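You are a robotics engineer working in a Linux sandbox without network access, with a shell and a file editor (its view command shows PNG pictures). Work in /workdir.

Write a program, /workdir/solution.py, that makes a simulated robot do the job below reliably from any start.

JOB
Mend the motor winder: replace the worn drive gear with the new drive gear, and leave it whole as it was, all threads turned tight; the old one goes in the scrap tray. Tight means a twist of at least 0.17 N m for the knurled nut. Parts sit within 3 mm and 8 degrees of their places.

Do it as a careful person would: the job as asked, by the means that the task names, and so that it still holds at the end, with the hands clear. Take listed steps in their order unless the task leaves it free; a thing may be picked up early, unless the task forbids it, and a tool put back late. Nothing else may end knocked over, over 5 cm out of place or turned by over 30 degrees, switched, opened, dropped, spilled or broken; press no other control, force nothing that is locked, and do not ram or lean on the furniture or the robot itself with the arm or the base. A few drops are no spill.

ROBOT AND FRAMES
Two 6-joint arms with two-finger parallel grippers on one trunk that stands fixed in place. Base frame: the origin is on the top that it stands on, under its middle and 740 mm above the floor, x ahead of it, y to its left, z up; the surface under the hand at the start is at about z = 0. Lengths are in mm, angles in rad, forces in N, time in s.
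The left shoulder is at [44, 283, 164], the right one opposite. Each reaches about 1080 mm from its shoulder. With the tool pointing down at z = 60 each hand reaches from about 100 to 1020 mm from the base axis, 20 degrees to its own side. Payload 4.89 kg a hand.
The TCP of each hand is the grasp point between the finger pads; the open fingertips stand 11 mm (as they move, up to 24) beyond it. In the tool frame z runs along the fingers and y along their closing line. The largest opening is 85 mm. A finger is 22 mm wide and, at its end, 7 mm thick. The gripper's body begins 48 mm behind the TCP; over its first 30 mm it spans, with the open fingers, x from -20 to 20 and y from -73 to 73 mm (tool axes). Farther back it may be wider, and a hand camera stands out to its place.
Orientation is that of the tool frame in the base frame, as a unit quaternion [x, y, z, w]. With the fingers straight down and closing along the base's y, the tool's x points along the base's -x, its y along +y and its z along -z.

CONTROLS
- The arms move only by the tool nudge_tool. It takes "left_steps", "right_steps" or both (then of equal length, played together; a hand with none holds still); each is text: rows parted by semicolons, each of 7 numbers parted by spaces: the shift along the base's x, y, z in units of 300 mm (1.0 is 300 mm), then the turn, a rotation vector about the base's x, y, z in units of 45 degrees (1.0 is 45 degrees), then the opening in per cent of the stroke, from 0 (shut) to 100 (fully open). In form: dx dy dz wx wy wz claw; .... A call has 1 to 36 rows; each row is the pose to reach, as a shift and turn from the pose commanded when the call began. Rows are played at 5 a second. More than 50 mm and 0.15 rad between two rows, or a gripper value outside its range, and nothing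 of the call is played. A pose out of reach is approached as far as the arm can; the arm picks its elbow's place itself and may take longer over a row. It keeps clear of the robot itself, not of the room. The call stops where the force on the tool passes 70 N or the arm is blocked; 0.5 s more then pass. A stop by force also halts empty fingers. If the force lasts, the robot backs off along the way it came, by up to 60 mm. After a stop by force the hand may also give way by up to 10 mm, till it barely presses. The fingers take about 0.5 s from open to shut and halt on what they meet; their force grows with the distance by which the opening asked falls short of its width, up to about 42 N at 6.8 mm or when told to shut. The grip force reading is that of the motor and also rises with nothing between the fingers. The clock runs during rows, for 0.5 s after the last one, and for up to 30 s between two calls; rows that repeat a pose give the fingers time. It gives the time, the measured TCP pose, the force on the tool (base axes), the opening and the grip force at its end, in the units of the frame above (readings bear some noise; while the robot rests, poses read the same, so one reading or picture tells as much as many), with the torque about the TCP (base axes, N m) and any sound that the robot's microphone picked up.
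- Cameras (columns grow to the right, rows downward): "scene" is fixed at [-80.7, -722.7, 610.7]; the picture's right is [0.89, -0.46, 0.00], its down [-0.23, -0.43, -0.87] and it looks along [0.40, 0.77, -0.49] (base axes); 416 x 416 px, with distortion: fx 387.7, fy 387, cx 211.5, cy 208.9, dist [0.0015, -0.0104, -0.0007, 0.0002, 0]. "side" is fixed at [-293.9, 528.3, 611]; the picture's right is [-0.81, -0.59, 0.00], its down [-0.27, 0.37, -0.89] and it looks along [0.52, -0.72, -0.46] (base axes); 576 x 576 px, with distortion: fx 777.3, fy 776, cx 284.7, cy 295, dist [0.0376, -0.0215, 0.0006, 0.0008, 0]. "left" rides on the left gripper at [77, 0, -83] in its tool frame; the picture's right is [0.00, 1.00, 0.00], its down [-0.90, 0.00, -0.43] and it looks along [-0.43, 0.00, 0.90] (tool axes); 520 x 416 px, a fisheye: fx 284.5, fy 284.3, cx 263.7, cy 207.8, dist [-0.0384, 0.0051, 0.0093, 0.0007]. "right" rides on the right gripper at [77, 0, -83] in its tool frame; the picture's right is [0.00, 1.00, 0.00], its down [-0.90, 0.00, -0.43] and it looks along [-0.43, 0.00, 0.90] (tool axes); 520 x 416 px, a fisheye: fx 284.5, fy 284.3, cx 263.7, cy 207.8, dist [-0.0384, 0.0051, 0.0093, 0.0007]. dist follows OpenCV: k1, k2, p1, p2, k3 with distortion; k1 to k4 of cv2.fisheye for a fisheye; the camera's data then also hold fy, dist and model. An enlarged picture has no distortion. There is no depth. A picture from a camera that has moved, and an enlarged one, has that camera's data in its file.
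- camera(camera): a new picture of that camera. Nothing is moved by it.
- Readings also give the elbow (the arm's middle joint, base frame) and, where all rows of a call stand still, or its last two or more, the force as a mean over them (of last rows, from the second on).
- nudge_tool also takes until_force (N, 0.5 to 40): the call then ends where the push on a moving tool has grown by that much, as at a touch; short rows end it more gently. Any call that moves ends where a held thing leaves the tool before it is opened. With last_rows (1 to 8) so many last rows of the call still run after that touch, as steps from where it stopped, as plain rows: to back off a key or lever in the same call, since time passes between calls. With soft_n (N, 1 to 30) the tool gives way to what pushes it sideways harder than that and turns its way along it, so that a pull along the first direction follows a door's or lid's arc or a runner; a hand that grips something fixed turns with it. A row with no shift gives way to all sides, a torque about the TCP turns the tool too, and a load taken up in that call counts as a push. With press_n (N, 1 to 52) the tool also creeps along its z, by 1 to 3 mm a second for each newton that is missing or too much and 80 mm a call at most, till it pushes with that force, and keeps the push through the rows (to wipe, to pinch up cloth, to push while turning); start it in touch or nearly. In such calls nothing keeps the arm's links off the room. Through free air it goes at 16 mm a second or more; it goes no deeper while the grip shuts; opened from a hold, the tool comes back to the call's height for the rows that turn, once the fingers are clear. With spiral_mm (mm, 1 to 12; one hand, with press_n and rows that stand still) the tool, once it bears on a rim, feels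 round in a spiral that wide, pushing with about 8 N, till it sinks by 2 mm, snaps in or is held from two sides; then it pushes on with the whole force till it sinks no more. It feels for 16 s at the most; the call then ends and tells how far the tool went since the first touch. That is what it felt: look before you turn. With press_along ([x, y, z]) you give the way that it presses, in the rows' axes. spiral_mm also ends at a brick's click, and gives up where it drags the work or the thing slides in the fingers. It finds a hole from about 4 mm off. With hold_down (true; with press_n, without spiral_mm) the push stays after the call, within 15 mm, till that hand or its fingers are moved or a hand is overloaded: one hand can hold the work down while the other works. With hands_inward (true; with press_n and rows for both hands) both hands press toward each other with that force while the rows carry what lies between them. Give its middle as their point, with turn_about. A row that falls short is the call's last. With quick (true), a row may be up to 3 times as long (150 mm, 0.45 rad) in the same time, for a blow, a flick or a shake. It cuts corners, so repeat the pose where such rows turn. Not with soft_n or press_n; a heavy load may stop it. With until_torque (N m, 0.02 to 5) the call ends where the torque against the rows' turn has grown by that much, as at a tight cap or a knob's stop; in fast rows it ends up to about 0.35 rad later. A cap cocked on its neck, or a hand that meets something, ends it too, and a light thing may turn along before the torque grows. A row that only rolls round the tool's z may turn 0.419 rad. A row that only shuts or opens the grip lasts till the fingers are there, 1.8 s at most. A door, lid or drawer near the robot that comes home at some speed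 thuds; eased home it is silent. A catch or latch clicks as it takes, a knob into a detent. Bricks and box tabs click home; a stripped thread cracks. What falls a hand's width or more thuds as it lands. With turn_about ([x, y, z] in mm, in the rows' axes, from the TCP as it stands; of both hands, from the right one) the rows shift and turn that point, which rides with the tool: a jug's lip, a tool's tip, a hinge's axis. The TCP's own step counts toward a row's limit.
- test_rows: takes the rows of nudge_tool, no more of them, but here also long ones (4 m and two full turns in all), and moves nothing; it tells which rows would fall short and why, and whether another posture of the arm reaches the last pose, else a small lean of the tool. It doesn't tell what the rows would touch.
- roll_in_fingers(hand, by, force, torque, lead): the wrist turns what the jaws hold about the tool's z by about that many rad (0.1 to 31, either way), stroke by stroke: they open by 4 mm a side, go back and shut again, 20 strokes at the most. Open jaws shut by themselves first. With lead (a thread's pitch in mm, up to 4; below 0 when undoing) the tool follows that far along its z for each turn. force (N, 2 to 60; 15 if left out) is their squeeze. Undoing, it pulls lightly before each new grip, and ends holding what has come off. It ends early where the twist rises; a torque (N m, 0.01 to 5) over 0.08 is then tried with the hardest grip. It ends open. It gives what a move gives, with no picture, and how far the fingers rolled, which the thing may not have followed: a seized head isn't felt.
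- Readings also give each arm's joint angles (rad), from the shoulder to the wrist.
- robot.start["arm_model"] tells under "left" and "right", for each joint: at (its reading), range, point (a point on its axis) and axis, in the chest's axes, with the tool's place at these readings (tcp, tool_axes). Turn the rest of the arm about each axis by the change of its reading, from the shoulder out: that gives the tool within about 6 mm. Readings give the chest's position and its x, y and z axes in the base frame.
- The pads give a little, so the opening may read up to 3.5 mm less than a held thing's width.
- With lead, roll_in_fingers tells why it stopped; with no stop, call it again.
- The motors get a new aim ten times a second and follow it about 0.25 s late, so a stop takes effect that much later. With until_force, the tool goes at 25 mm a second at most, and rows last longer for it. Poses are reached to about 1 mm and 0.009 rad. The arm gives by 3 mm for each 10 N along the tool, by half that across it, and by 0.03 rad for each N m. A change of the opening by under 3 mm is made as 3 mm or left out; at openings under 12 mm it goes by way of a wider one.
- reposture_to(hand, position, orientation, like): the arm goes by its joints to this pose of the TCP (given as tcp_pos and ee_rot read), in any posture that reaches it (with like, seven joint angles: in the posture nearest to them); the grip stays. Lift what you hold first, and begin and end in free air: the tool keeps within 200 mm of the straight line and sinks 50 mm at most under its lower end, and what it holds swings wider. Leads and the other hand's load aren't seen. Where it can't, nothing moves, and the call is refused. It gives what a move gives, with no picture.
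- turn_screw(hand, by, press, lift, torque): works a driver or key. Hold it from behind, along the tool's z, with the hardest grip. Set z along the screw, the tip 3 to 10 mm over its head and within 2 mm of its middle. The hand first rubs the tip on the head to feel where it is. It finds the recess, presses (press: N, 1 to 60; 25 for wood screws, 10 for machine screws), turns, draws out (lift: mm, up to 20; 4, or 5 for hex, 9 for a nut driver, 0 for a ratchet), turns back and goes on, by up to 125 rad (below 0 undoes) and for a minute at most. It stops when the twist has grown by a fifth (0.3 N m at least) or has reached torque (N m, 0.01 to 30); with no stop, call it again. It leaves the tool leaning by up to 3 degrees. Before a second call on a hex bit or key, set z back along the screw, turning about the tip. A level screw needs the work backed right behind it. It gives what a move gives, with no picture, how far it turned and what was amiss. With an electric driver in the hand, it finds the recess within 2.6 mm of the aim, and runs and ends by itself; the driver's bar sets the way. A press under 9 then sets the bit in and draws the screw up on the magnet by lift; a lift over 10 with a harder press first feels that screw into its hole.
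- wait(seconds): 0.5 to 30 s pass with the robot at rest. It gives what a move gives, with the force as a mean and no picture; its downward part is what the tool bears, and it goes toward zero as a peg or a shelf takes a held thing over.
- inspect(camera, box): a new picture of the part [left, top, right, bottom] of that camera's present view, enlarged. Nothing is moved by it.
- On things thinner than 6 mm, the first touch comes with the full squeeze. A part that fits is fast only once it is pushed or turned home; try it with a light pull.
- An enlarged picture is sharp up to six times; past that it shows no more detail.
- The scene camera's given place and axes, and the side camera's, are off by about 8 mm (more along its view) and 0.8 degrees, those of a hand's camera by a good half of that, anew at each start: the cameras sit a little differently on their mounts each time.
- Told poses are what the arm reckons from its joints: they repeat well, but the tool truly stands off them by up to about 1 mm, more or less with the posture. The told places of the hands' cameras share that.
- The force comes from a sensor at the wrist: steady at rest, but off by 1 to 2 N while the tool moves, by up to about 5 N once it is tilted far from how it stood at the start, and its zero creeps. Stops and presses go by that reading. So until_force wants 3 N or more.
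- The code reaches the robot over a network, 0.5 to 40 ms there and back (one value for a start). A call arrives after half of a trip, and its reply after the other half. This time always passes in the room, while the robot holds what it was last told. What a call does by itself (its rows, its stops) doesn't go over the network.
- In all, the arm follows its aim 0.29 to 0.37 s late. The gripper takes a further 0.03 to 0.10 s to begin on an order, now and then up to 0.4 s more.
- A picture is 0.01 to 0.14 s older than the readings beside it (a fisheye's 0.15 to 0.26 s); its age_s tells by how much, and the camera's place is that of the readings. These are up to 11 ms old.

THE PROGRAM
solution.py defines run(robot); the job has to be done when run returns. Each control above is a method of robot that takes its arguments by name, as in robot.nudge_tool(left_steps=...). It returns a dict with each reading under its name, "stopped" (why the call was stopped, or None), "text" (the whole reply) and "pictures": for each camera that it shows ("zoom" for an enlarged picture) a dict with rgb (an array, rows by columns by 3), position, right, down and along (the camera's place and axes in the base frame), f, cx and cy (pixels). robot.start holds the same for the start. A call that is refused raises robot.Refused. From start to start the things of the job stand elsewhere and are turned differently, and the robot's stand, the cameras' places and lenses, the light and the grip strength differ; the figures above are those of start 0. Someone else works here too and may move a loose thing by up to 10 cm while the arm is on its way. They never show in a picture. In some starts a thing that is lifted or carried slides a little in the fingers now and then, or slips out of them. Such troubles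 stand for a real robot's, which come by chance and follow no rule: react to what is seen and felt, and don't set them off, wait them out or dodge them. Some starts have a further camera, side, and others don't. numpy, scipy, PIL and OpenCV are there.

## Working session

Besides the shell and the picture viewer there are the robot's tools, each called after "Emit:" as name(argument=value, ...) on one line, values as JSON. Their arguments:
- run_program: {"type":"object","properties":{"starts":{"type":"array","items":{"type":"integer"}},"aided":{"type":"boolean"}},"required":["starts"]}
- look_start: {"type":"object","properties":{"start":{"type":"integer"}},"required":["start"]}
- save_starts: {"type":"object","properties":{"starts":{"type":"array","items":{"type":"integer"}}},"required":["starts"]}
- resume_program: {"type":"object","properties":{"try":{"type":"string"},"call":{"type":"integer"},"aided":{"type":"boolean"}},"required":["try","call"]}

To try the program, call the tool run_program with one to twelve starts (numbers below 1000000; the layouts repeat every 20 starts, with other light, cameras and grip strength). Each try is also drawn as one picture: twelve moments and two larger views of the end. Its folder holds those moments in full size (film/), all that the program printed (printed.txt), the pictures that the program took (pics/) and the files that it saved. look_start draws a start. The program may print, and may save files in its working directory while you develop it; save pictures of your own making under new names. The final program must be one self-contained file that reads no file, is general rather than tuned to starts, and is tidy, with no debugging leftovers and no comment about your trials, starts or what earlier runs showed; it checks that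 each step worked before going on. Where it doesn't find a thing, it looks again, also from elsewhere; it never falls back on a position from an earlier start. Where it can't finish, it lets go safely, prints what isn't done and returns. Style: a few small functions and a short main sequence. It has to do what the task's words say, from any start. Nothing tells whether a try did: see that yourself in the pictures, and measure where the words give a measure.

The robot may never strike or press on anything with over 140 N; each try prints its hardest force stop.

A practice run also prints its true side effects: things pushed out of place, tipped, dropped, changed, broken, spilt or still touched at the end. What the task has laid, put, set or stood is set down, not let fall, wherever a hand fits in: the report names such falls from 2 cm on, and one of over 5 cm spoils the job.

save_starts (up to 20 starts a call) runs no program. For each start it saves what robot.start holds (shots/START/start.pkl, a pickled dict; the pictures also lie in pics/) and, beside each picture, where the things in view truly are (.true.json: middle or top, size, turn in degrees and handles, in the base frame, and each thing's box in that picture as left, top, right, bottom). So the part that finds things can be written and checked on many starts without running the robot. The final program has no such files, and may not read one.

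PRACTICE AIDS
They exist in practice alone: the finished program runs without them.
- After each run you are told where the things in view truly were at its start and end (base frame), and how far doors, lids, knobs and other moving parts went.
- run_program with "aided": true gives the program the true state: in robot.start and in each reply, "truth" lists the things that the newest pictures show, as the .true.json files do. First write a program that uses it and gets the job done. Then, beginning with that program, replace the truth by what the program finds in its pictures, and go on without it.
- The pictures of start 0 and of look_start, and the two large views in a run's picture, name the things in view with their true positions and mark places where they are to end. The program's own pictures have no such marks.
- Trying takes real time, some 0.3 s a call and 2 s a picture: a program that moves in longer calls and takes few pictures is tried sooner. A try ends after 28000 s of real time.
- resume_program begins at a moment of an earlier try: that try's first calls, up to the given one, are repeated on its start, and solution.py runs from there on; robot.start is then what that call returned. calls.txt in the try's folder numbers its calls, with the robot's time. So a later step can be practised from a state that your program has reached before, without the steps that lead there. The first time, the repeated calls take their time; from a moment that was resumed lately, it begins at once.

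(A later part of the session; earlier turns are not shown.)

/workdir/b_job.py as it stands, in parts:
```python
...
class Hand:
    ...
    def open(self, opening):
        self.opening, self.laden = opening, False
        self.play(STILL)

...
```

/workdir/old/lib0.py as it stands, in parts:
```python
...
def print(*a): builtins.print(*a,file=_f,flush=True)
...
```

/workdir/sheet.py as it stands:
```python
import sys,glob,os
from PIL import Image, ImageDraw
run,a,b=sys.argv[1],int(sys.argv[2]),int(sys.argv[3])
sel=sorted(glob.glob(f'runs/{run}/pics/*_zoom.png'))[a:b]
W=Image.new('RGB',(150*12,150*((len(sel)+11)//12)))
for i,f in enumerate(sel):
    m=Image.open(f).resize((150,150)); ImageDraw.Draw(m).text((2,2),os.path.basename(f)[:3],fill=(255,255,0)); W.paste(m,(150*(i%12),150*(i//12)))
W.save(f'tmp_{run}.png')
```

View /workdir/tmp_036_start306.png

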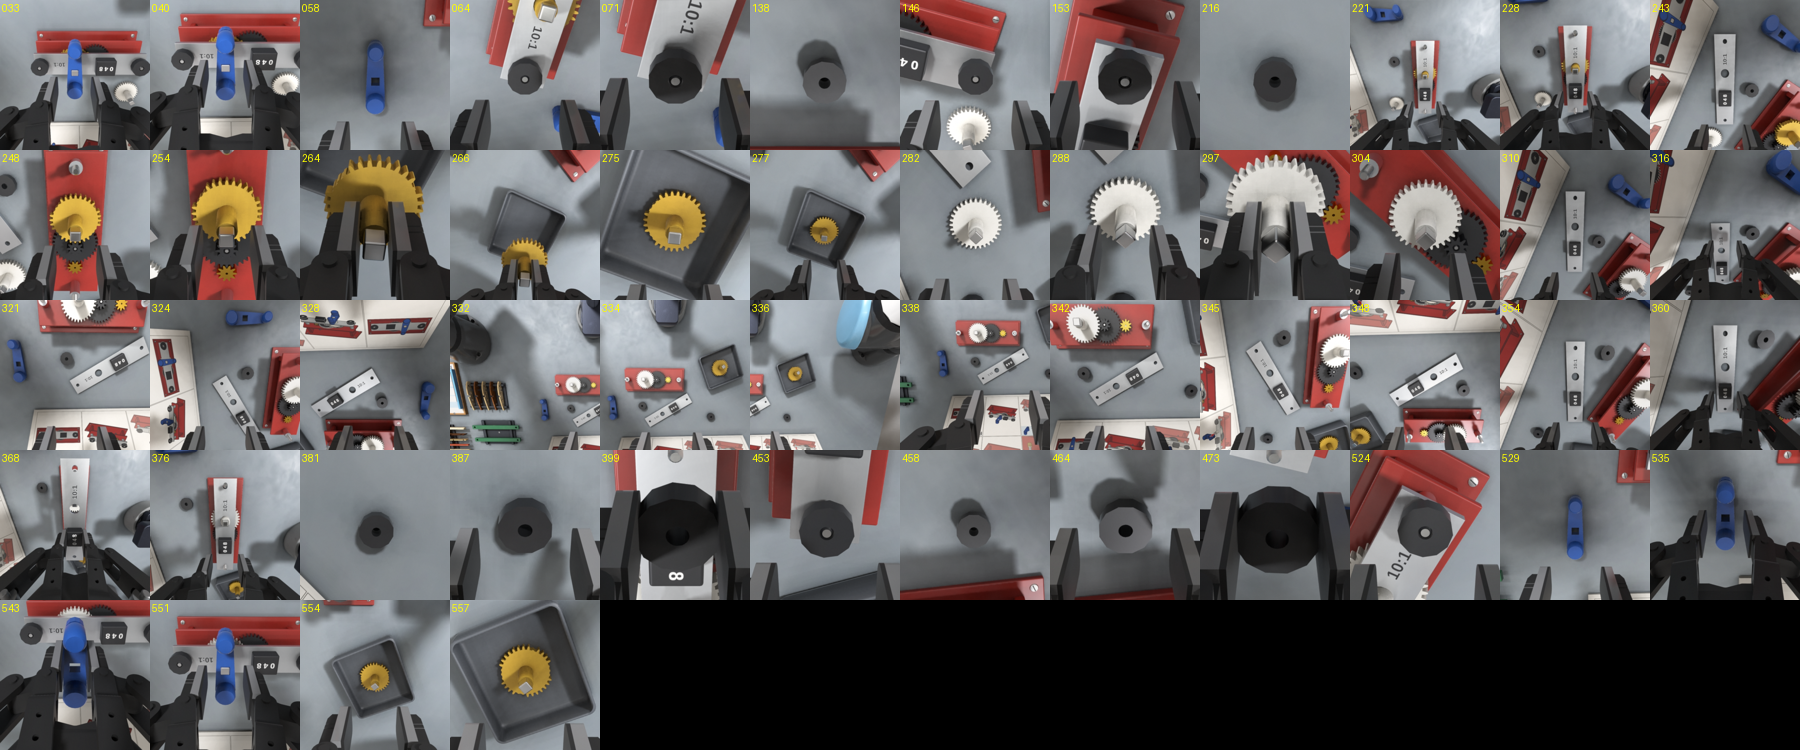

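View /workdir/tmp_036_start302.png

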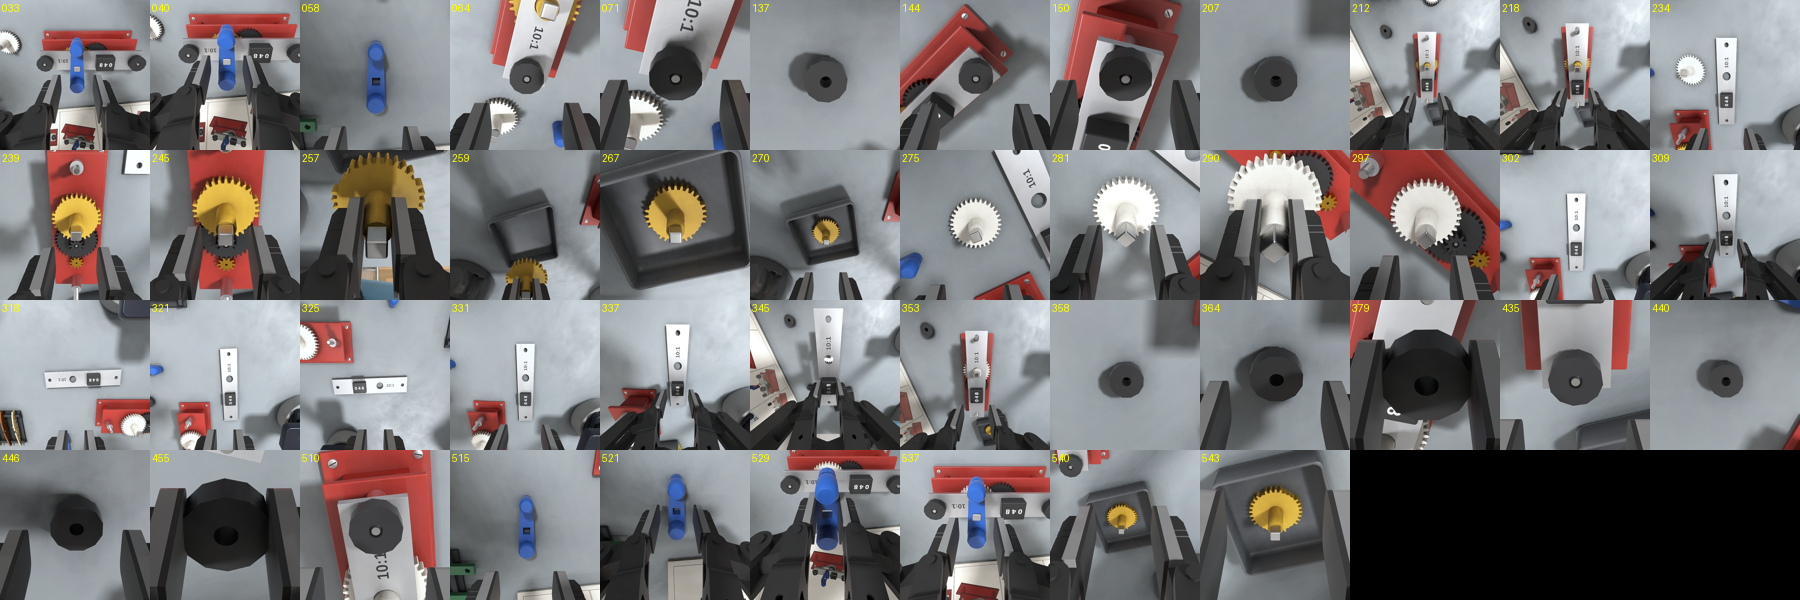

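Emit:
run_program(starts=[301,303,304,308,313,316,317,318,319,334,347,332])

```text
start 301: the program ran to its end; ended at 762 s after 466 calls; force stops 0; side effects: none; picture: runs/037_start301/film.png
truly, at the start (base frame, mm): double gear middle [202.0, -30.0, 56.0], turned -90.0 degrees; new drive gear middle [231.0, -249.0, 22.0], turned 123.0 degrees; winder cover middle [202.0, -40.0, 76.0], turned -90.0 degrees; winder crank middle [197.0, -62.0, 104.0], turned 180.0 degrees; knurled nut middle [202.0, 32.0, 77.0], turned -90.0 degrees; knurled nut middle [202.0, -112.0, 77.0], turned -90.0 degrees; worn drive gear middle [202.0, -62.0, 77.0], turned -90.0 degrees; scrap tray top [125.0, 157.0, 4.0], turned -69.0 degrees; winder leaflet middle [465.0, 26.0, 133.0], turned -94.0 degrees; clamp bar middle [407.0, -365.0, 16.0], turned 0.0 degrees; clamp bar middle [357.0, -365.0, 16.0], turned 0.0 degrees
truly, at the end (base frame, mm): double gear middle [202.0, -30.0, 56.0], turned -90.0 degrees; new drive gear middle [202.0, -62.0, 77.0], turned 90.0 degrees; winder cover middle [203.0, -40.0, 75.0], turned -90.0 degrees; winder crank middle [198.0, -62.0, 104.0], turned -180.0 degrees; knurled nut middle [202.0, 32.0, 77.0], turned 122.0 degrees; knurled nut middle [202.0, -112.0, 77.0], turned 145.0 degrees; worn drive gear middle [125.0, 157.0, 26.0], turned -45.0 degrees; scrap tray top [125.0, 157.0, 4.0], turned -69.0 degrees; winder leaflet middle [465.0, 26.0, 133.0], turned -94.0 degrees; scrap tray middle [125.0, 157.0, 15.0], turned -69.0 degrees
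truly, parts that move: winding hook turns from 0 (shut) to 360 (open) degrees: 0 at the start, 0 to 0 on the way, 0 at the end
The winder is mended and the worn gear is in the scrap tray.

start 303: the program ran to its end; ended at 804 s after 499 calls; force stops 0; side effects: none; picture: runs/037_start303/film.png
truly, at the start (base frame, mm): double gear middle [252.0, 20.0, 56.0], turned -90.0 degrees; new drive gear middle [216.0, -168.0, 22.0], turned -17.0 degrees; winder cover middle [252.0, 10.0, 76.0], turned -90.0 degrees; winder crank middle [247.0, -12.0, 104.0], turned 180.0 degrees; knurled nut middle [252.0, 82.0, 77.0], turned -90.0 degrees; knurled nut middle [252.0, -62.0, 77.0], turned -90.0 degrees; worn drive gear middle [252.0, -12.0, 77.0], turned -90.0 degrees; scrap tray top [369.0, 87.0, 4.0], turned 143.0 degrees; winder leaflet middle [584.0, 12.0, 133.0], turned -93.0 degrees; clamp bar middle [457.0, -315.0, 16.0], turned 0.0 degrees; clamp bar middle [407.0, -315.0, 16.0], turned 0.0 degrees
truly, at the end (base frame, mm): double gear middle [252.0, 20.0, 56.0], turned -90.0 degrees; new drive gear middle [252.0, -12.0, 77.0], turned 90.0 degrees; winder cover middle [252.0, 10.0, 75.0], turned -90.0 degrees; winder crank middle [247.0, -11.0, 104.0], turned 180.0 degrees; knurled nut middle [252.0, 82.0, 77.0], turned 142.0 degrees; knurled nut middle [252.0, -62.0, 77.0], turned -155.0 degrees; worn drive gear middle [369.0, 87.0, 26.0], turned -89.0 degrees; scrap tray top [369.0, 87.0, 4.0], turned 143.0 degrees; scrap tray middle [369.0, 87.0, 15.0], turned 143.0 degrees; winder leaflet middle [584.0, 12.0, 133.0], turned -93.0 degrees
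truly, parts that move: winding hook turns from 0 (shut) to 360 (open) degrees: 0 at the start, 0 to 0 on the way, 0 at the end
Trying again: the part slipped out of the fingers.
The winder is mended and the worn gear is in the scrap tray.

start 304: the program ran to its end; ended at 749 s after 490 calls; force stops 0; side effects: none; picture: runs/037_start304/film.png
truly, at the start (base frame, mm): double gear middle [252.0, 70.0, 56.0], turned -90.0 degrees; new drive gear middle [362.0, 8.0, 22.0], turned 39.0 degrees; winder cover middle [252.0, 60.0, 76.0], turned -90.0 degrees; winder crank middle [247.0, 38.0, 104.0], turned 180.0 degrees; knurled nut middle [252.0, 132.0, 77.0], turned -90.0 degrees; knurled nut middle [252.0, -12.0, 77.0], turned -90.0 degrees; worn drive gear middle [252.0, 38.0, 77.0], turned -90.0 degrees; scrap tray top [290.0, 279.0, 4.0], turned -155.0 degrees; winder leaflet middle [581.0, 66.0, 133.0], turned -87.0 degrees; winding hook middle [252.0, 102.0, 38.0], turned to 0.0 degrees (shut 0.0, open 360.0); scrap tray middle [290.0, 279.0, 15.0], turned -155.0 degrees; clamp bar middle [457.0, -265.0, 16.0], turned 0.0 degrees; clamp bar middle [407.0, -265.0, 16.0], turned 0.0 degrees
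truly, at the end (base frame, mm): double gear middle [252.0, 70.0, 56.0], turned -90.0 degrees; new drive gear middle [252.0, 38.0, 77.0], turned 90.0 degrees; winder cover middle [252.0, 60.0, 75.0], turned -90.0 degrees; winder crank middle [247.0, 38.0, 104.0], turned -180.0 degrees; knurled nut middle [252.0, 132.0, 77.0], turned 174.0 degrees; knurled nut middle [252.0, -12.0, 77.0], turned 175.0 degrees; worn drive gear middle [292.0, 280.0, 26.0], turned -91.0 degrees; scrap tray top [290.0, 279.0, 4.0], turned -155.0 degrees; winder leaflet middle [581.0, 66.0, 133.0], turned -87.0 degrees
truly, parts that move: winding hook turns from 0 (shut) to 360 (open) degrees: 0 at the start, 0 to 0 on the way, 0 at the end
The winder is mended and the worn gear is in the scrap tray.

start 308: the program ran to its end; ended at 939 s after 574 calls; force stops 0; side effects: none; picture: runs/037_start308/film.png
truly, at the start (base frame, mm): double gear middle [202.0, -30.0, 56.0], turned -90.0 degrees; new drive gear middle [176.0, -184.0, 22.0], turned 102.0 degrees; winder cover middle [202.0, -40.0, 76.0], turned -90.0 degrees; winder crank middle [197.0, -62.0, 104.0], turned 180.0 degrees; knurled nut middle [202.0, 32.0, 77.0], turned -90.0 degrees; knurled nut middle [202.0, -112.0, 77.0], turned -90.0 degrees; worn drive gear middle [202.0, -62.0, 77.0], turned -90.0 degrees; scrap tray top [251.0, 173.0, 4.0], turned -129.0 degrees; winder leaflet middle [507.0, 53.0, 133.0], turned -88.0 degrees; clamp bar middle [407.0, -365.0, 16.0], turned 0.0 degrees; clamp bar middle [357.0, -365.0, 16.0], turned 0.0 degrees; wing rib middle [242.0, -328.0, 18.0], turned -90.0 degrees; root rib middle [242.0, -355.0, 18.0], turned -90.0 degrees; scrap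 tray middle [251.0, 173.0, 15.0], turned -129.0 degrees; wing rib middle [242.0, -382.0, 18.0], turned -90.0 degrees
truly, at the end (base frame, mm): double gear middle [202.0, -30.0, 56.0], turned -90.0 degrees; new drive gear middle [202.0, -62.0, 77.0], turned -180.0 degrees; winder cover middle [202.0, -40.0, 75.0], turned -90.0 degrees; winder crank middle [197.0, -62.0, 104.0], turned 180.0 degrees; knurled nut middle [202.0, 32.0, 77.0], turned 148.0 degrees; knurled nut middle [202.0, -112.0, 77.0], turned -130.0 degrees; worn drive gear middle [250.0, 172.0, 26.0], turned -91.0 degrees; scrap tray top [251.0, 173.0, 4.0], turned -129.0 degrees; winder leaflet middle [507.0, 53.0, 133.0], turned -88.0 degrees; scrap tray middle [251.0, 173.0, 15.0], turned -129.0 degrees
truly, parts that move: winding hook turns from 0 (shut) to 360 (open) degrees: 0 at the start, 0 to 0 on the way, 0 at the end
Trying again: the crank is not where it should be.
The winder is mended and the worn gear is in the scrap tray.

start 313: the program ran to its end; ended at 883 s after 545 calls; force stops 0; side effects: none; picture: runs/037_start313/film.png
truly, at the start (base frame, mm): double gear middle [252.0, 70.0, 56.0], turned -90.0 degrees; new drive gear middle [355.0, 223.0, 22.0], turned -169.0 degrees; winder cover middle [252.0, 60.0, 76.0], turned -90.0 degrees; winder crank middle [247.0, 38.0, 104.0], turned 180.0 degrees; knurled nut middle [252.0, 132.0, 77.0], turned -90.0 degrees; knurled nut middle [252.0, -12.0, 77.0], turned -90.0 degrees; worn drive gear middle [252.0, 38.0, 77.0], turned -90.0 degrees; scrap tray top [154.0, 146.0, 4.0], turned -102.0 degrees; winder leaflet middle [537.0, 68.0, 133.0], turned -89.0 degrees; clamp bar middle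 [457.0, -265.0, 16.0], turned 0.0 degrees
truly, at the end (base frame, mm): double gear middle [252.0, 70.0, 56.0], turned -90.0 degrees; new drive gear middle [252.0, 38.0, 77.0], turned -90.0 degrees; winder cover middle [252.0, 60.0, 75.0], turned -90.0 degrees; winder crank middle [247.0, 38.0, 104.0], turned 180.0 degrees; knurled nut middle [252.0, 132.0, 77.0], turned 147.0 degrees; knurled nut middle [252.0, -12.0, 77.0], turned 149.0 degrees; worn drive gear middle [153.0, 146.0, 26.0], turned -90.0 degrees; scrap tray top [154.0, 146.0, 4.0], turned -102.0 degrees; winder leaflet middle [537.0, 68.0, 133.0], turned -89.0 degrees; scrap tray middle [154.0, 146.0, 15.0], turned -102.0 degrees
truly, parts that move: winding hook turns from 0 (shut) to 360 (open) degrees: 0 at the start, 0 to 0 on the way, 0 at the end
Trying again: the part slipped out of the fingers.
Trying again: the fingers did not shut on the part.
The winder is mended and the worn gear is in the scrap tray.

start 316: the program ran to its end; ended at 926 s after 361 calls; force stops 0; side effects: none; picture: runs/037_start316/film.png
truly, at the start (base frame, mm): double gear middle [202.0, -30.0, 56.0], turned -90.0 degrees; new drive gear middle [107.0, -25.0, 22.0], turned 79.0 degrees; winder cover middle [202.0, -40.0, 76.0], turned -90.0 degrees; winder crank middle [197.0, -62.0, 104.0], turned 180.0 degrees; knurled nut middle [202.0, 32.0, 77.0], turned -90.0 degrees; knurled nut middle [202.0, -112.0, 77.0], turned -90.0 degrees; worn drive gear middle [202.0, -62.0, 77.0], turned -90.0 degrees; scrap tray top [160.0, 123.0, 4.0], turned -93.0 degrees; winder leaflet middle [485.0, 13.0, 133.0], turned -92.0 degrees; clamp bar middle [407.0, -365.0, 16.0], turned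 0.0 degrees; clamp bar middle [357.0, -365.0, 16.0], turned 0.0 degrees; wing rib middle [242.0, -328.0, 18.0], turned -90.0 degrees; root rib middle [242.0, -355.0, 18.0], turned -90.0 degrees; wing rib middle [242.0, -382.0, 18.0], turned -90.0 degrees
truly, at the end (base frame, mm): double gear middle [202.0, -30.0, 56.0], turned -90.0 degrees; new drive gear middle [107.0, -25.0, 22.0], turned 79.0 degrees; winder cover middle [243.0, 102.0, 17.0], turned -65.0 degrees; winder crank middle [290.0, -181.0, 16.0], turned -180.0 degrees; knurled nut middle [321.0, 74.0, 7.0], turned 171.0 degrees; knurled nut middle [284.0, -12.0, 7.0], turned 68.0 degrees; worn drive gear middle [202.0, -62.0, 77.0], turned -90.0 degrees; scrap tray top [159.0, 123.0, 4.0], turned -93.0 degrees; winding hook middle [202.0, 2.0, 38.0], turned to 0.0 degrees (shut 0.0, open 360.0); winder leaflet middle [485.0, 13.0, 133.0], turned -92.0 degrees; scrap tray middle [159.0, 123.0, 15.0], turned -93.0 degrees
truly, parts that move: winding hook turns from 0 (shut) to 360 (open) degrees: 0 at the start, 0 to 0 on the way, 0 at the end
Trying again: the part slipped out of the fingers.
Trying again: the part slipped out of the fingers.
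Stopped: the cover was not found. Not done: take off the cover, scrap the worn gear, fit the new gear, fit the cover, fit the left nut, fit the right nut, fit the crank, check the scrap tray.

start 317: the program ran to its end; ended at 913 s after 542 calls; force stops 0; side effects: none; picture: runs/037_start317/film.png
truly, at the start (base frame, mm): double gear middle [202.0, -30.0, 56.0], turned -90.0 degrees; new drive gear middle [118.0, -240.0, 22.0], turned 73.0 degrees; winder cover middle [202.0, -40.0, 76.0], turned -90.0 degrees; winder crank middle [197.0, -62.0, 104.0], turned 180.0 degrees; knurled nut middle [202.0, 32.0, 77.0], turned -90.0 degrees; knurled nut middle [202.0, -112.0, 77.0], turned -90.0 degrees; worn drive gear middle [202.0, -62.0, 77.0], turned -90.0 degrees; scrap tray top [167.0, 181.0, 4.0], turned -105.0 degrees; winder leaflet middle [537.0, -99.0, 133.0], turned -91.0 degrees; clamp bar middle [407.0, -365.0, 16.0], turned 0.0 degrees; clamp bar middle [357.0, -365.0, 16.0], turned 0.0 degrees; scrap tray middle [167.0, 181.0, 15.0], turned -105.0 degrees
truly, at the end (base frame, mm): double gear middle [202.0, -30.0, 56.0], turned -90.0 degrees; new drive gear middle [202.0, -62.0, 77.0], turned -90.0 degrees; winder cover middle [202.0, -39.0, 75.0], turned -90.0 degrees; winder crank middle [198.0, -62.0, 104.0], turned -180.0 degrees; knurled nut middle [202.0, 32.0, 77.0], turned 119.0 degrees; knurled nut middle [202.0, -112.0, 77.0], turned -149.0 degrees; worn drive gear middle [167.0, 182.0, 26.0], turned -45.0 degrees; scrap tray top [167.0, 181.0, 4.0], turned -105.0 degrees; winder leaflet middle [537.0, -99.0, 133.0], turned -91.0 degrees; scrap tray middle [167.0, 181.0, 15.0], turned -105.0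 degrees
truly, parts that move: winding hook turns from 0 (shut) to 360 (open) degrees: 0 at the start, 0 to 0 on the way, 0 at the end
Trying again: the crank is not where it should be.
The winder is mended and the worn gear is in the scrap tray.

start 318: the program ran to its end; ended at 1581 s after 826 calls; force stops 0; side effects: none; picture: runs/037_start318/film.png
truly, at the start (base frame, mm): double gear middle [252.0, 120.0, 56.0], turned -90.0 degrees; new drive gear middle [115.0, 149.0, 22.0], turned -73.0 degrees; winder cover middle [252.0, 110.0, 76.0], turned -90.0 degrees; winder crank middle [248.0, 88.0, 104.0], turned 180.0 degrees; knurled nut middle [252.0, 182.0, 77.0], turned -90.0 degrees; knurled nut middle [252.0, 38.0, 77.0], turned -90.0 degrees; worn drive gear middle [252.0, 88.0, 77.0], turned -90.0 degrees; scrap tray top [224.0, 267.0, 4.0], turned -85.0 degrees; winder leaflet middle [499.0, 164.0, 133.0], turned -80.0 degrees; wing rib middle [292.0, -178.0, 18.0], turned -90.0 degrees; scrap tray middle [224.0, 267.0, 15.0], turned -85.0 degrees
truly, at the end (base frame, mm): double gear middle [252.0, 120.0, 56.0], turned -84.0 degrees; new drive gear middle [358.0, 96.0, 22.0], turned 39.0 degrees; winder cover middle [358.0, -65.0, 10.0], turned -120.0 degrees; winder crank middle [193.0, -45.0, 16.0], turned -150.0 degrees; knurled nut middle [332.0, -12.0, 7.0], turned 7.0 degrees; knurled nut middle [260.0, -72.0, 7.0], turned 37.0 degrees; worn drive gear middle [224.0, 267.0, 26.0], turned -135.0 degrees; scrap tray top [224.0, 267.0, 4.0], turned -85.0 degrees; winding hook middle [252.0, 152.0, 38.0], turned to -18.8 degrees (shut 0.0, open 360.0); winder leaflet middle [499.0, 164.0, 133.0],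 turned -80.0 degrees; wing rib middle [292.0, -178.0, 18.0], turned -90.0 degrees; root rib middle [292.0, -205.0, 18.0], turned -90.0 degrees
truly, parts that move: winding hook turns from 0 (shut) to 360 (open) degrees: 0 at the start, -19.7 to 0 on the way, -18.8 at the end
Trying again: the crank is not where it should be.
Trying again: the fingers did not shut on the part.
Trying again: the worn gear is not where it should be.
Trying again: the fingers did not shut on the part.
Trying again: the new gear is not where it should be.
Stopped: the new gear could not be brought to its place. Not done: fit the new gear, fit the cover, fit the left nut, fit the right nut, fit the crank, check the scrap tray.

start 319: the program ran to its end; ended at 761 s after 460 calls; force stops 0; side effects: none; picture: runs/037_start319/film.png
truly, at the start (base frame, mm): double gear middle [252.0, 20.0, 56.0], turned -90.0 degrees; new drive gear middle [233.0, 174.0, 22.0], turned -91.0 degrees; winder cover middle [252.0, 10.0, 76.0], turned -90.0 degrees; winder crank middle [247.0, -12.0, 104.0], turned 180.0 degrees; knurled nut middle [252.0, 82.0, 77.0], turned -90.0 degrees; knurled nut middle [252.0, -62.0, 77.0], turned -90.0 degrees; worn drive gear middle [252.0, -12.0, 77.0], turned -90.0 degrees; scrap tray top [355.0, -121.0, 4.0], turned -21.0 degrees; winder leaflet middle [564.0, 76.0, 133.0], turned -90.0 degrees; clamp bar middle [457.0, -315.0, 16.0], turned 0.0 degrees; clamp bar middle [407.0, -315.0, 16.0], turned 0.0 degrees; scrap tray middle [355.0, -121.0, 15.0], turned -21.0 degrees; wing rib middle [292.0, -278.0, 18.0], turned -90.0 degrees; root rib middle [292.0, -305.0, 18.0], turned -90.0 degrees
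truly, at the end (base frame, mm): double gear middle [252.0, 20.0, 56.0], turned -90.0 degrees; new drive gear middle [252.0, -12.0, 77.0], turned -90.0 degrees; winder cover middle [252.0, 10.0, 75.0], turned -90.0 degrees; winder crank middle [247.0, -12.0, 104.0], turned -180.0 degrees; knurled nut middle [252.0, 82.0, 77.0], turned 174.0 degrees; knurled nut middle [252.0, -62.0, 77.0], turned 144.0 degrees; worn drive gear middle [356.0, -121.0, 26.0], turned -90.0 degrees; scrap tray top [355.0, -121.0, 4.0], turned -21.0 degrees; scrap tray middle [355.0, -121.0, 15.0], turned -21.0 degrees; winder leaflet middle [564.0, 76.0, 133.0], turned -90.0 degrees
truly, parts that move: winding hook turns from 0 (shut) to 360 (open) degrees: 0 at the start, 0 to 0 on the way, 0 at the end
The winder is mended and the worn gear is in the scrap tray.

start 334: the program ran to its end; ended at 763 s after 490 calls; force stops 0; side effects: none; picture: runs/037_start334/film.png
truly, at the start (base frame, mm): double gear middle [202.0, -30.0, 56.0], turned -90.0 degrees; new drive gear middle [302.0, 54.0, 22.0], turned 56.0 degrees; winder cover middle [202.0, -40.0, 76.0], turned -90.0 degrees; winder crank middle [197.0, -62.0, 104.0], turned 180.0 degrees; knurled nut middle [202.0, 32.0, 77.0], turned -90.0 degrees; knurled nut middle [202.0, -112.0, 77.0], turned -90.0 degrees; worn drive gear middle [202.0, -62.0, 77.0], turned -90.0 degrees; scrap tray top [254.0, 181.0, 4.0], turned -69.0 degrees; winder leaflet middle [478.0, -28.0, 133.0], turned -96.0 degrees; clamp bar middle [407.0, -365.0, 16.0], turned 0.0 degrees; clamp bar middle [357.0, -365.0, 16.0], turned 0.0 degrees
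truly, at the end (base frame, mm): double gear middle [202.0, -30.0, 56.0], turned -90.0 degrees; new drive gear middle [202.0, -62.0, 77.0], turned 90.0 degrees; winder cover middle [202.0, -39.0, 75.0], turned -90.0 degrees; winder crank middle [198.0, -62.0, 104.0], turned -180.0 degrees; knurled nut middle [202.0, 32.0, 77.0], turned 141.0 degrees; knurled nut middle [202.0, -112.0, 77.0], turned 142.0 degrees; worn drive gear middle [254.0, 182.0, 26.0], turned -90.0 degrees; scrap tray top [254.0, 181.0, 4.0], turned -69.0 degrees; winding hook middle [202.0, 2.0, 38.0], turned to 0.0 degrees (shut 0.0, open 360.0); winder leaflet middle [478.0, -28.0, 133.0], turned -96.0 degrees; scrap tray middle [254.0, 181.0, 15.0], turned -69.0 degrees
truly, parts that move: winding hook turns from 0 (shut) to 360 (open) degrees: 0 at the start, 0 to 0 on the way, 0 at the end
Trying again: the new gear is not where it should be.
The winder is mended and the worn gear is in the scrap tray.

start 347: the program ran to its end; ended at 751 s after 476 calls; force stops 0; side effects: none; picture: runs/037_start347/film.png
truly, at the start (base frame, mm): double gear middle [202.0, -30.0, 56.0], turned -90.0 degrees; new drive gear middle [266.0, -208.0, 22.0], turned -35.0 degrees; winder cover middle [202.0, -40.0, 76.0], turned -90.0 degrees; winder crank middle [197.0, -62.0, 104.0], turned 180.0 degrees; knurled nut middle [202.0, 32.0, 77.0], turned -90.0 degrees; knurled nut middle [202.0, -112.0, 77.0], turned -90.0 degrees; worn drive gear middle [202.0, -62.0, 77.0], turned -90.0 degrees; scrap tray top [251.0, 132.0, 4.0], turned -106.0 degrees; winder leaflet middle [427.0, 55.0, 133.0], turned -90.0 degrees; clamp bar middle [407.0, -365.0, 16.0], turned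 0.0 degrees; clamp bar middle [357.0, -365.0, 16.0], turned 0.0 degrees
truly, at the end (base frame, mm): double gear middle [202.0, -30.0, 56.0], turned -90.0 degrees; new drive gear middle [202.0, -62.0, 77.0], turned 0.0 degrees; winder cover middle [202.0, -40.0, 75.0], turned -90.0 degrees; winder crank middle [197.0, -62.0, 104.0], turned 180.0 degrees; knurled nut middle [202.0, 32.0, 77.0], turned -42.0 degrees; knurled nut middle [202.0, -112.0, 77.0], turned 146.0 degrees; worn drive gear middle [251.0, 133.0, 26.0], turned -90.0 degrees; scrap tray top [251.0, 132.0, 4.0], turned -106.0 degrees; winder leaflet middle [427.0, 55.0, 133.0], turned -90.0 degrees; scrap tray middle [251.0, 132.0, 15.0], turned -106.0 degrees
truly, parts that move: winding hook turns from 0 (shut) to 360 (open) degrees: 0 at the start, 0 to 0 on the way, 0 at the end
The winder is mended and the worn gear is in the scrap tray.

start 332: the program ran to its end; ended at 755 s after 462 calls; force stops 0; side effects: none; picture: runs/037_start332/film.png
truly, at the start (base frame, mm): double gear middle [202.0, -30.0, 56.0], turned -90.0 degrees; new drive gear middle [79.0, -72.0, 22.0], turned -157.0 degrees; winder cover middle [202.0, -40.0, 76.0], turned -90.0 degrees; winder crank middle [197.0, -62.0, 104.0], turned 180.0 degrees; knurled nut middle [202.0, 32.0, 77.0], turned -90.0 degrees; knurled nut middle [202.0, -112.0, 77.0], turned -90.0 degrees; worn drive gear middle [202.0, -62.0, 77.0], turned -90.0 degrees; scrap tray top [143.0, 125.0, 4.0], turned -68.0 degrees; winder leaflet middle [468.0, -45.0, 133.0], turned -95.0 degrees; clamp bar middle [407.0, -365.0, 16.0], turned 0.0 degrees; clamp bar middle [357.0, -365.0, 16.0], turned 0.0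 degrees
truly, at the end (base frame, mm): double gear middle [202.0, -30.0, 56.0], turned -90.0 degrees; new drive gear middle [202.0, -62.0, 77.0], turned 90.0 degrees; winder cover middle [202.0, -40.0, 75.0], turned -90.0 degrees; winder crank middle [198.0, -62.0, 104.0], turned 180.0 degrees; knurled nut middle [202.0, 32.0, 77.0], turned -32.0 degrees; knurled nut middle [202.0, -112.0, 77.0], turned 178.0 degrees; worn drive gear middle [142.0, 125.0, 26.0], turned -90.0 degrees; scrap tray top [143.0, 125.0, 4.0], turned -68.0 degrees; winder leaflet middle [468.0, -45.0, 133.0], turned -95.0 degrees; scrap tray middle [143.0, 125.0, 15.0], turned -68.0 degrees
truly, parts that move: winding hook turns from 0 (shut) to 360 (open) degrees: 0 at the start, 0 to 0 on the way, 0 at the end
The winder is mended and the worn gear is in the scrap tray.
```

```bash
cd /workdir; ls runs/037_start318/pics/*_zoom.png | wc -l; python3 sheet.py 037_start318 0 72; mv tmp_037_start318.png tmp_318a.png; python3 sheet.py 037_start318 72 160; mv tmp_037_start318.png tmp_318b.png; python3 sheet.py 037_start316 8 110
```

```text
145
```

View /workdir/tmp_318a.png

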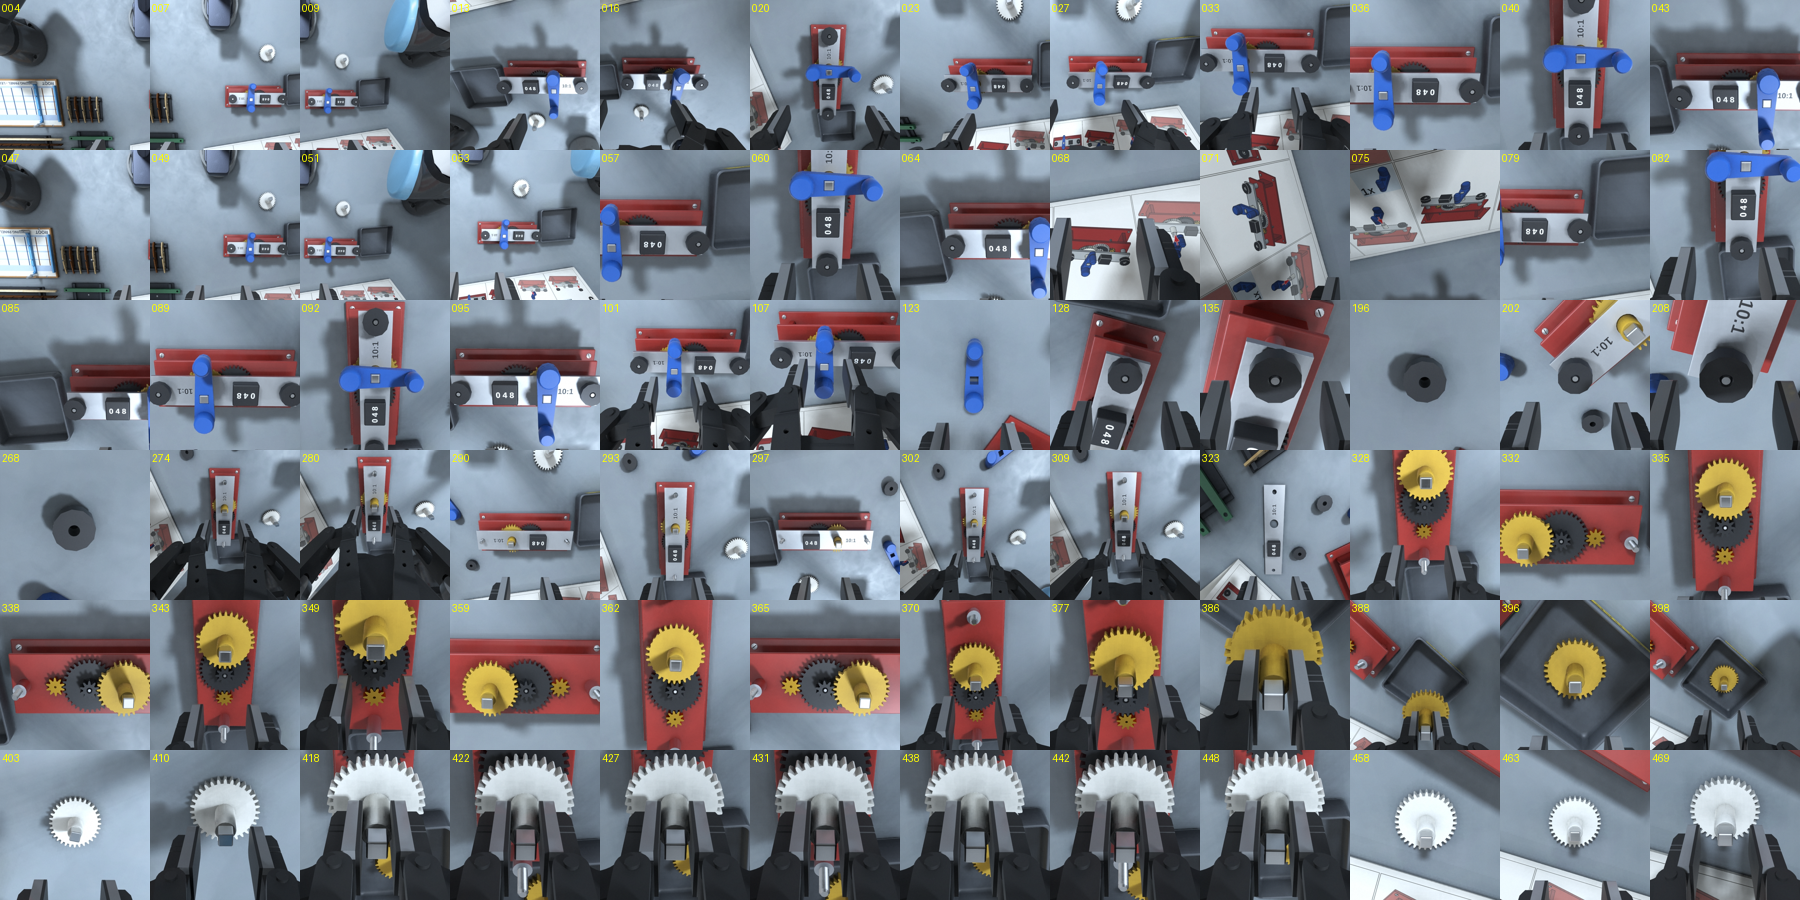

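View /workdir/tmp_318b.png

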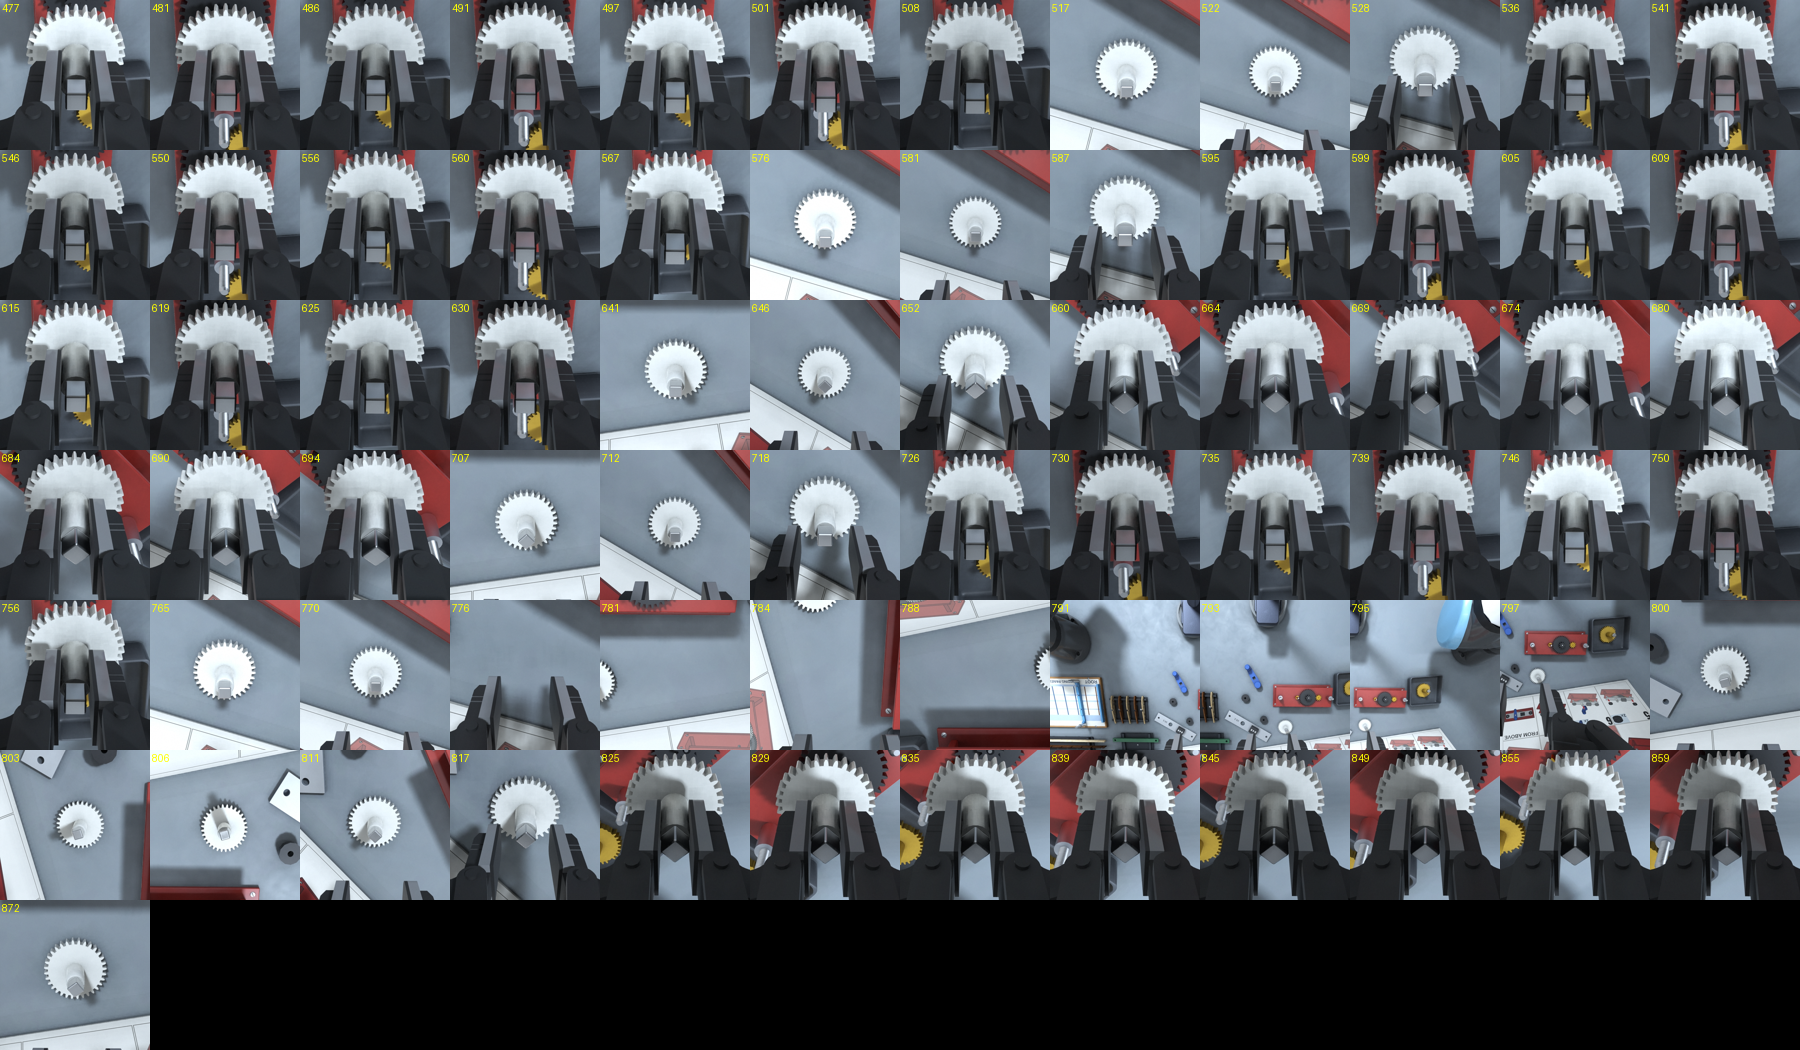

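```bash
cd /workdir && ls runs/037_start316/pics/*_zoom.png | wc -l; python3 sheet.py 037_start316 17 53; python3 - <<'EOF'
from PIL import Image
import glob
fs=sorted(glob.glob('/workdir/runs/037_start316/pics/*_zoom.png'))
print([f[-12:-9] for f in fs[17:]])
EOF
```

```text
69
['218', '222', '227', '234', '249', '254', '260', '272', '275', '279', '283', '285', '287', '289', '293', '296', '299', '303', '306', '309', '313', '316', '319', '323', '326', '329', '333', '336', '339', '343', '345', '347', '349', '353', '356', '359', '363', '366', '369', '372', '376', '379', '382', '384', '386', '388', '392', '395', '398', '401', '405', '408']
```

View /workdir/tmp_037_start316.png

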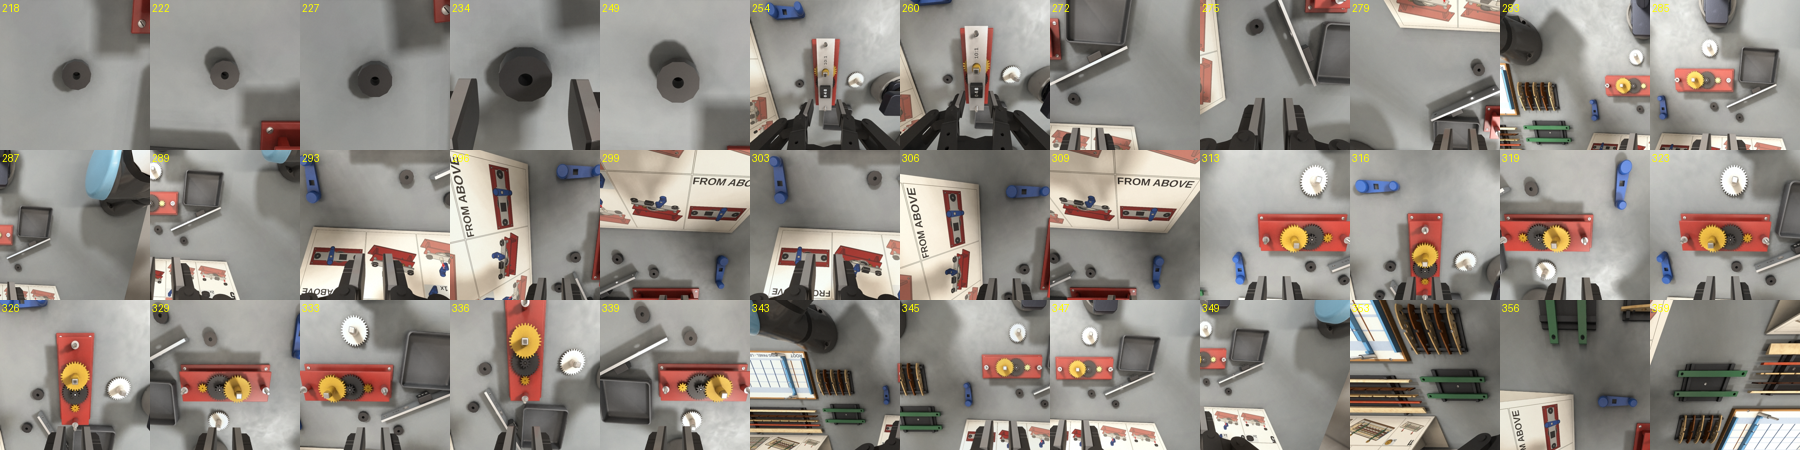

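Emit:
save_starts(starts=[316,318])

```text
shots/316: start.pkl, pics/000_scene.true.json, pics/000_right.true.json, pics/000_left.true.json, pics/000_side.true.json
shots/318: start.pkl, pics/000_scene.true.json, pics/000_right.true.json, pics/000_left.true.json, pics/000_side.true.json
```

```bash
cd /workdir && python3 - <<'EOF'
from PIL import Image
W=Image.new('RGB',(1320,440))
for i,n in enumerate((275,289,336)): W.paste(Image.open(f'runs/037_start316/pics/{n}_zoom.png').resize((440,440)),(440*i,0))
W.save('tmp_316.png')
EOF
nproc
```

```text
2
```

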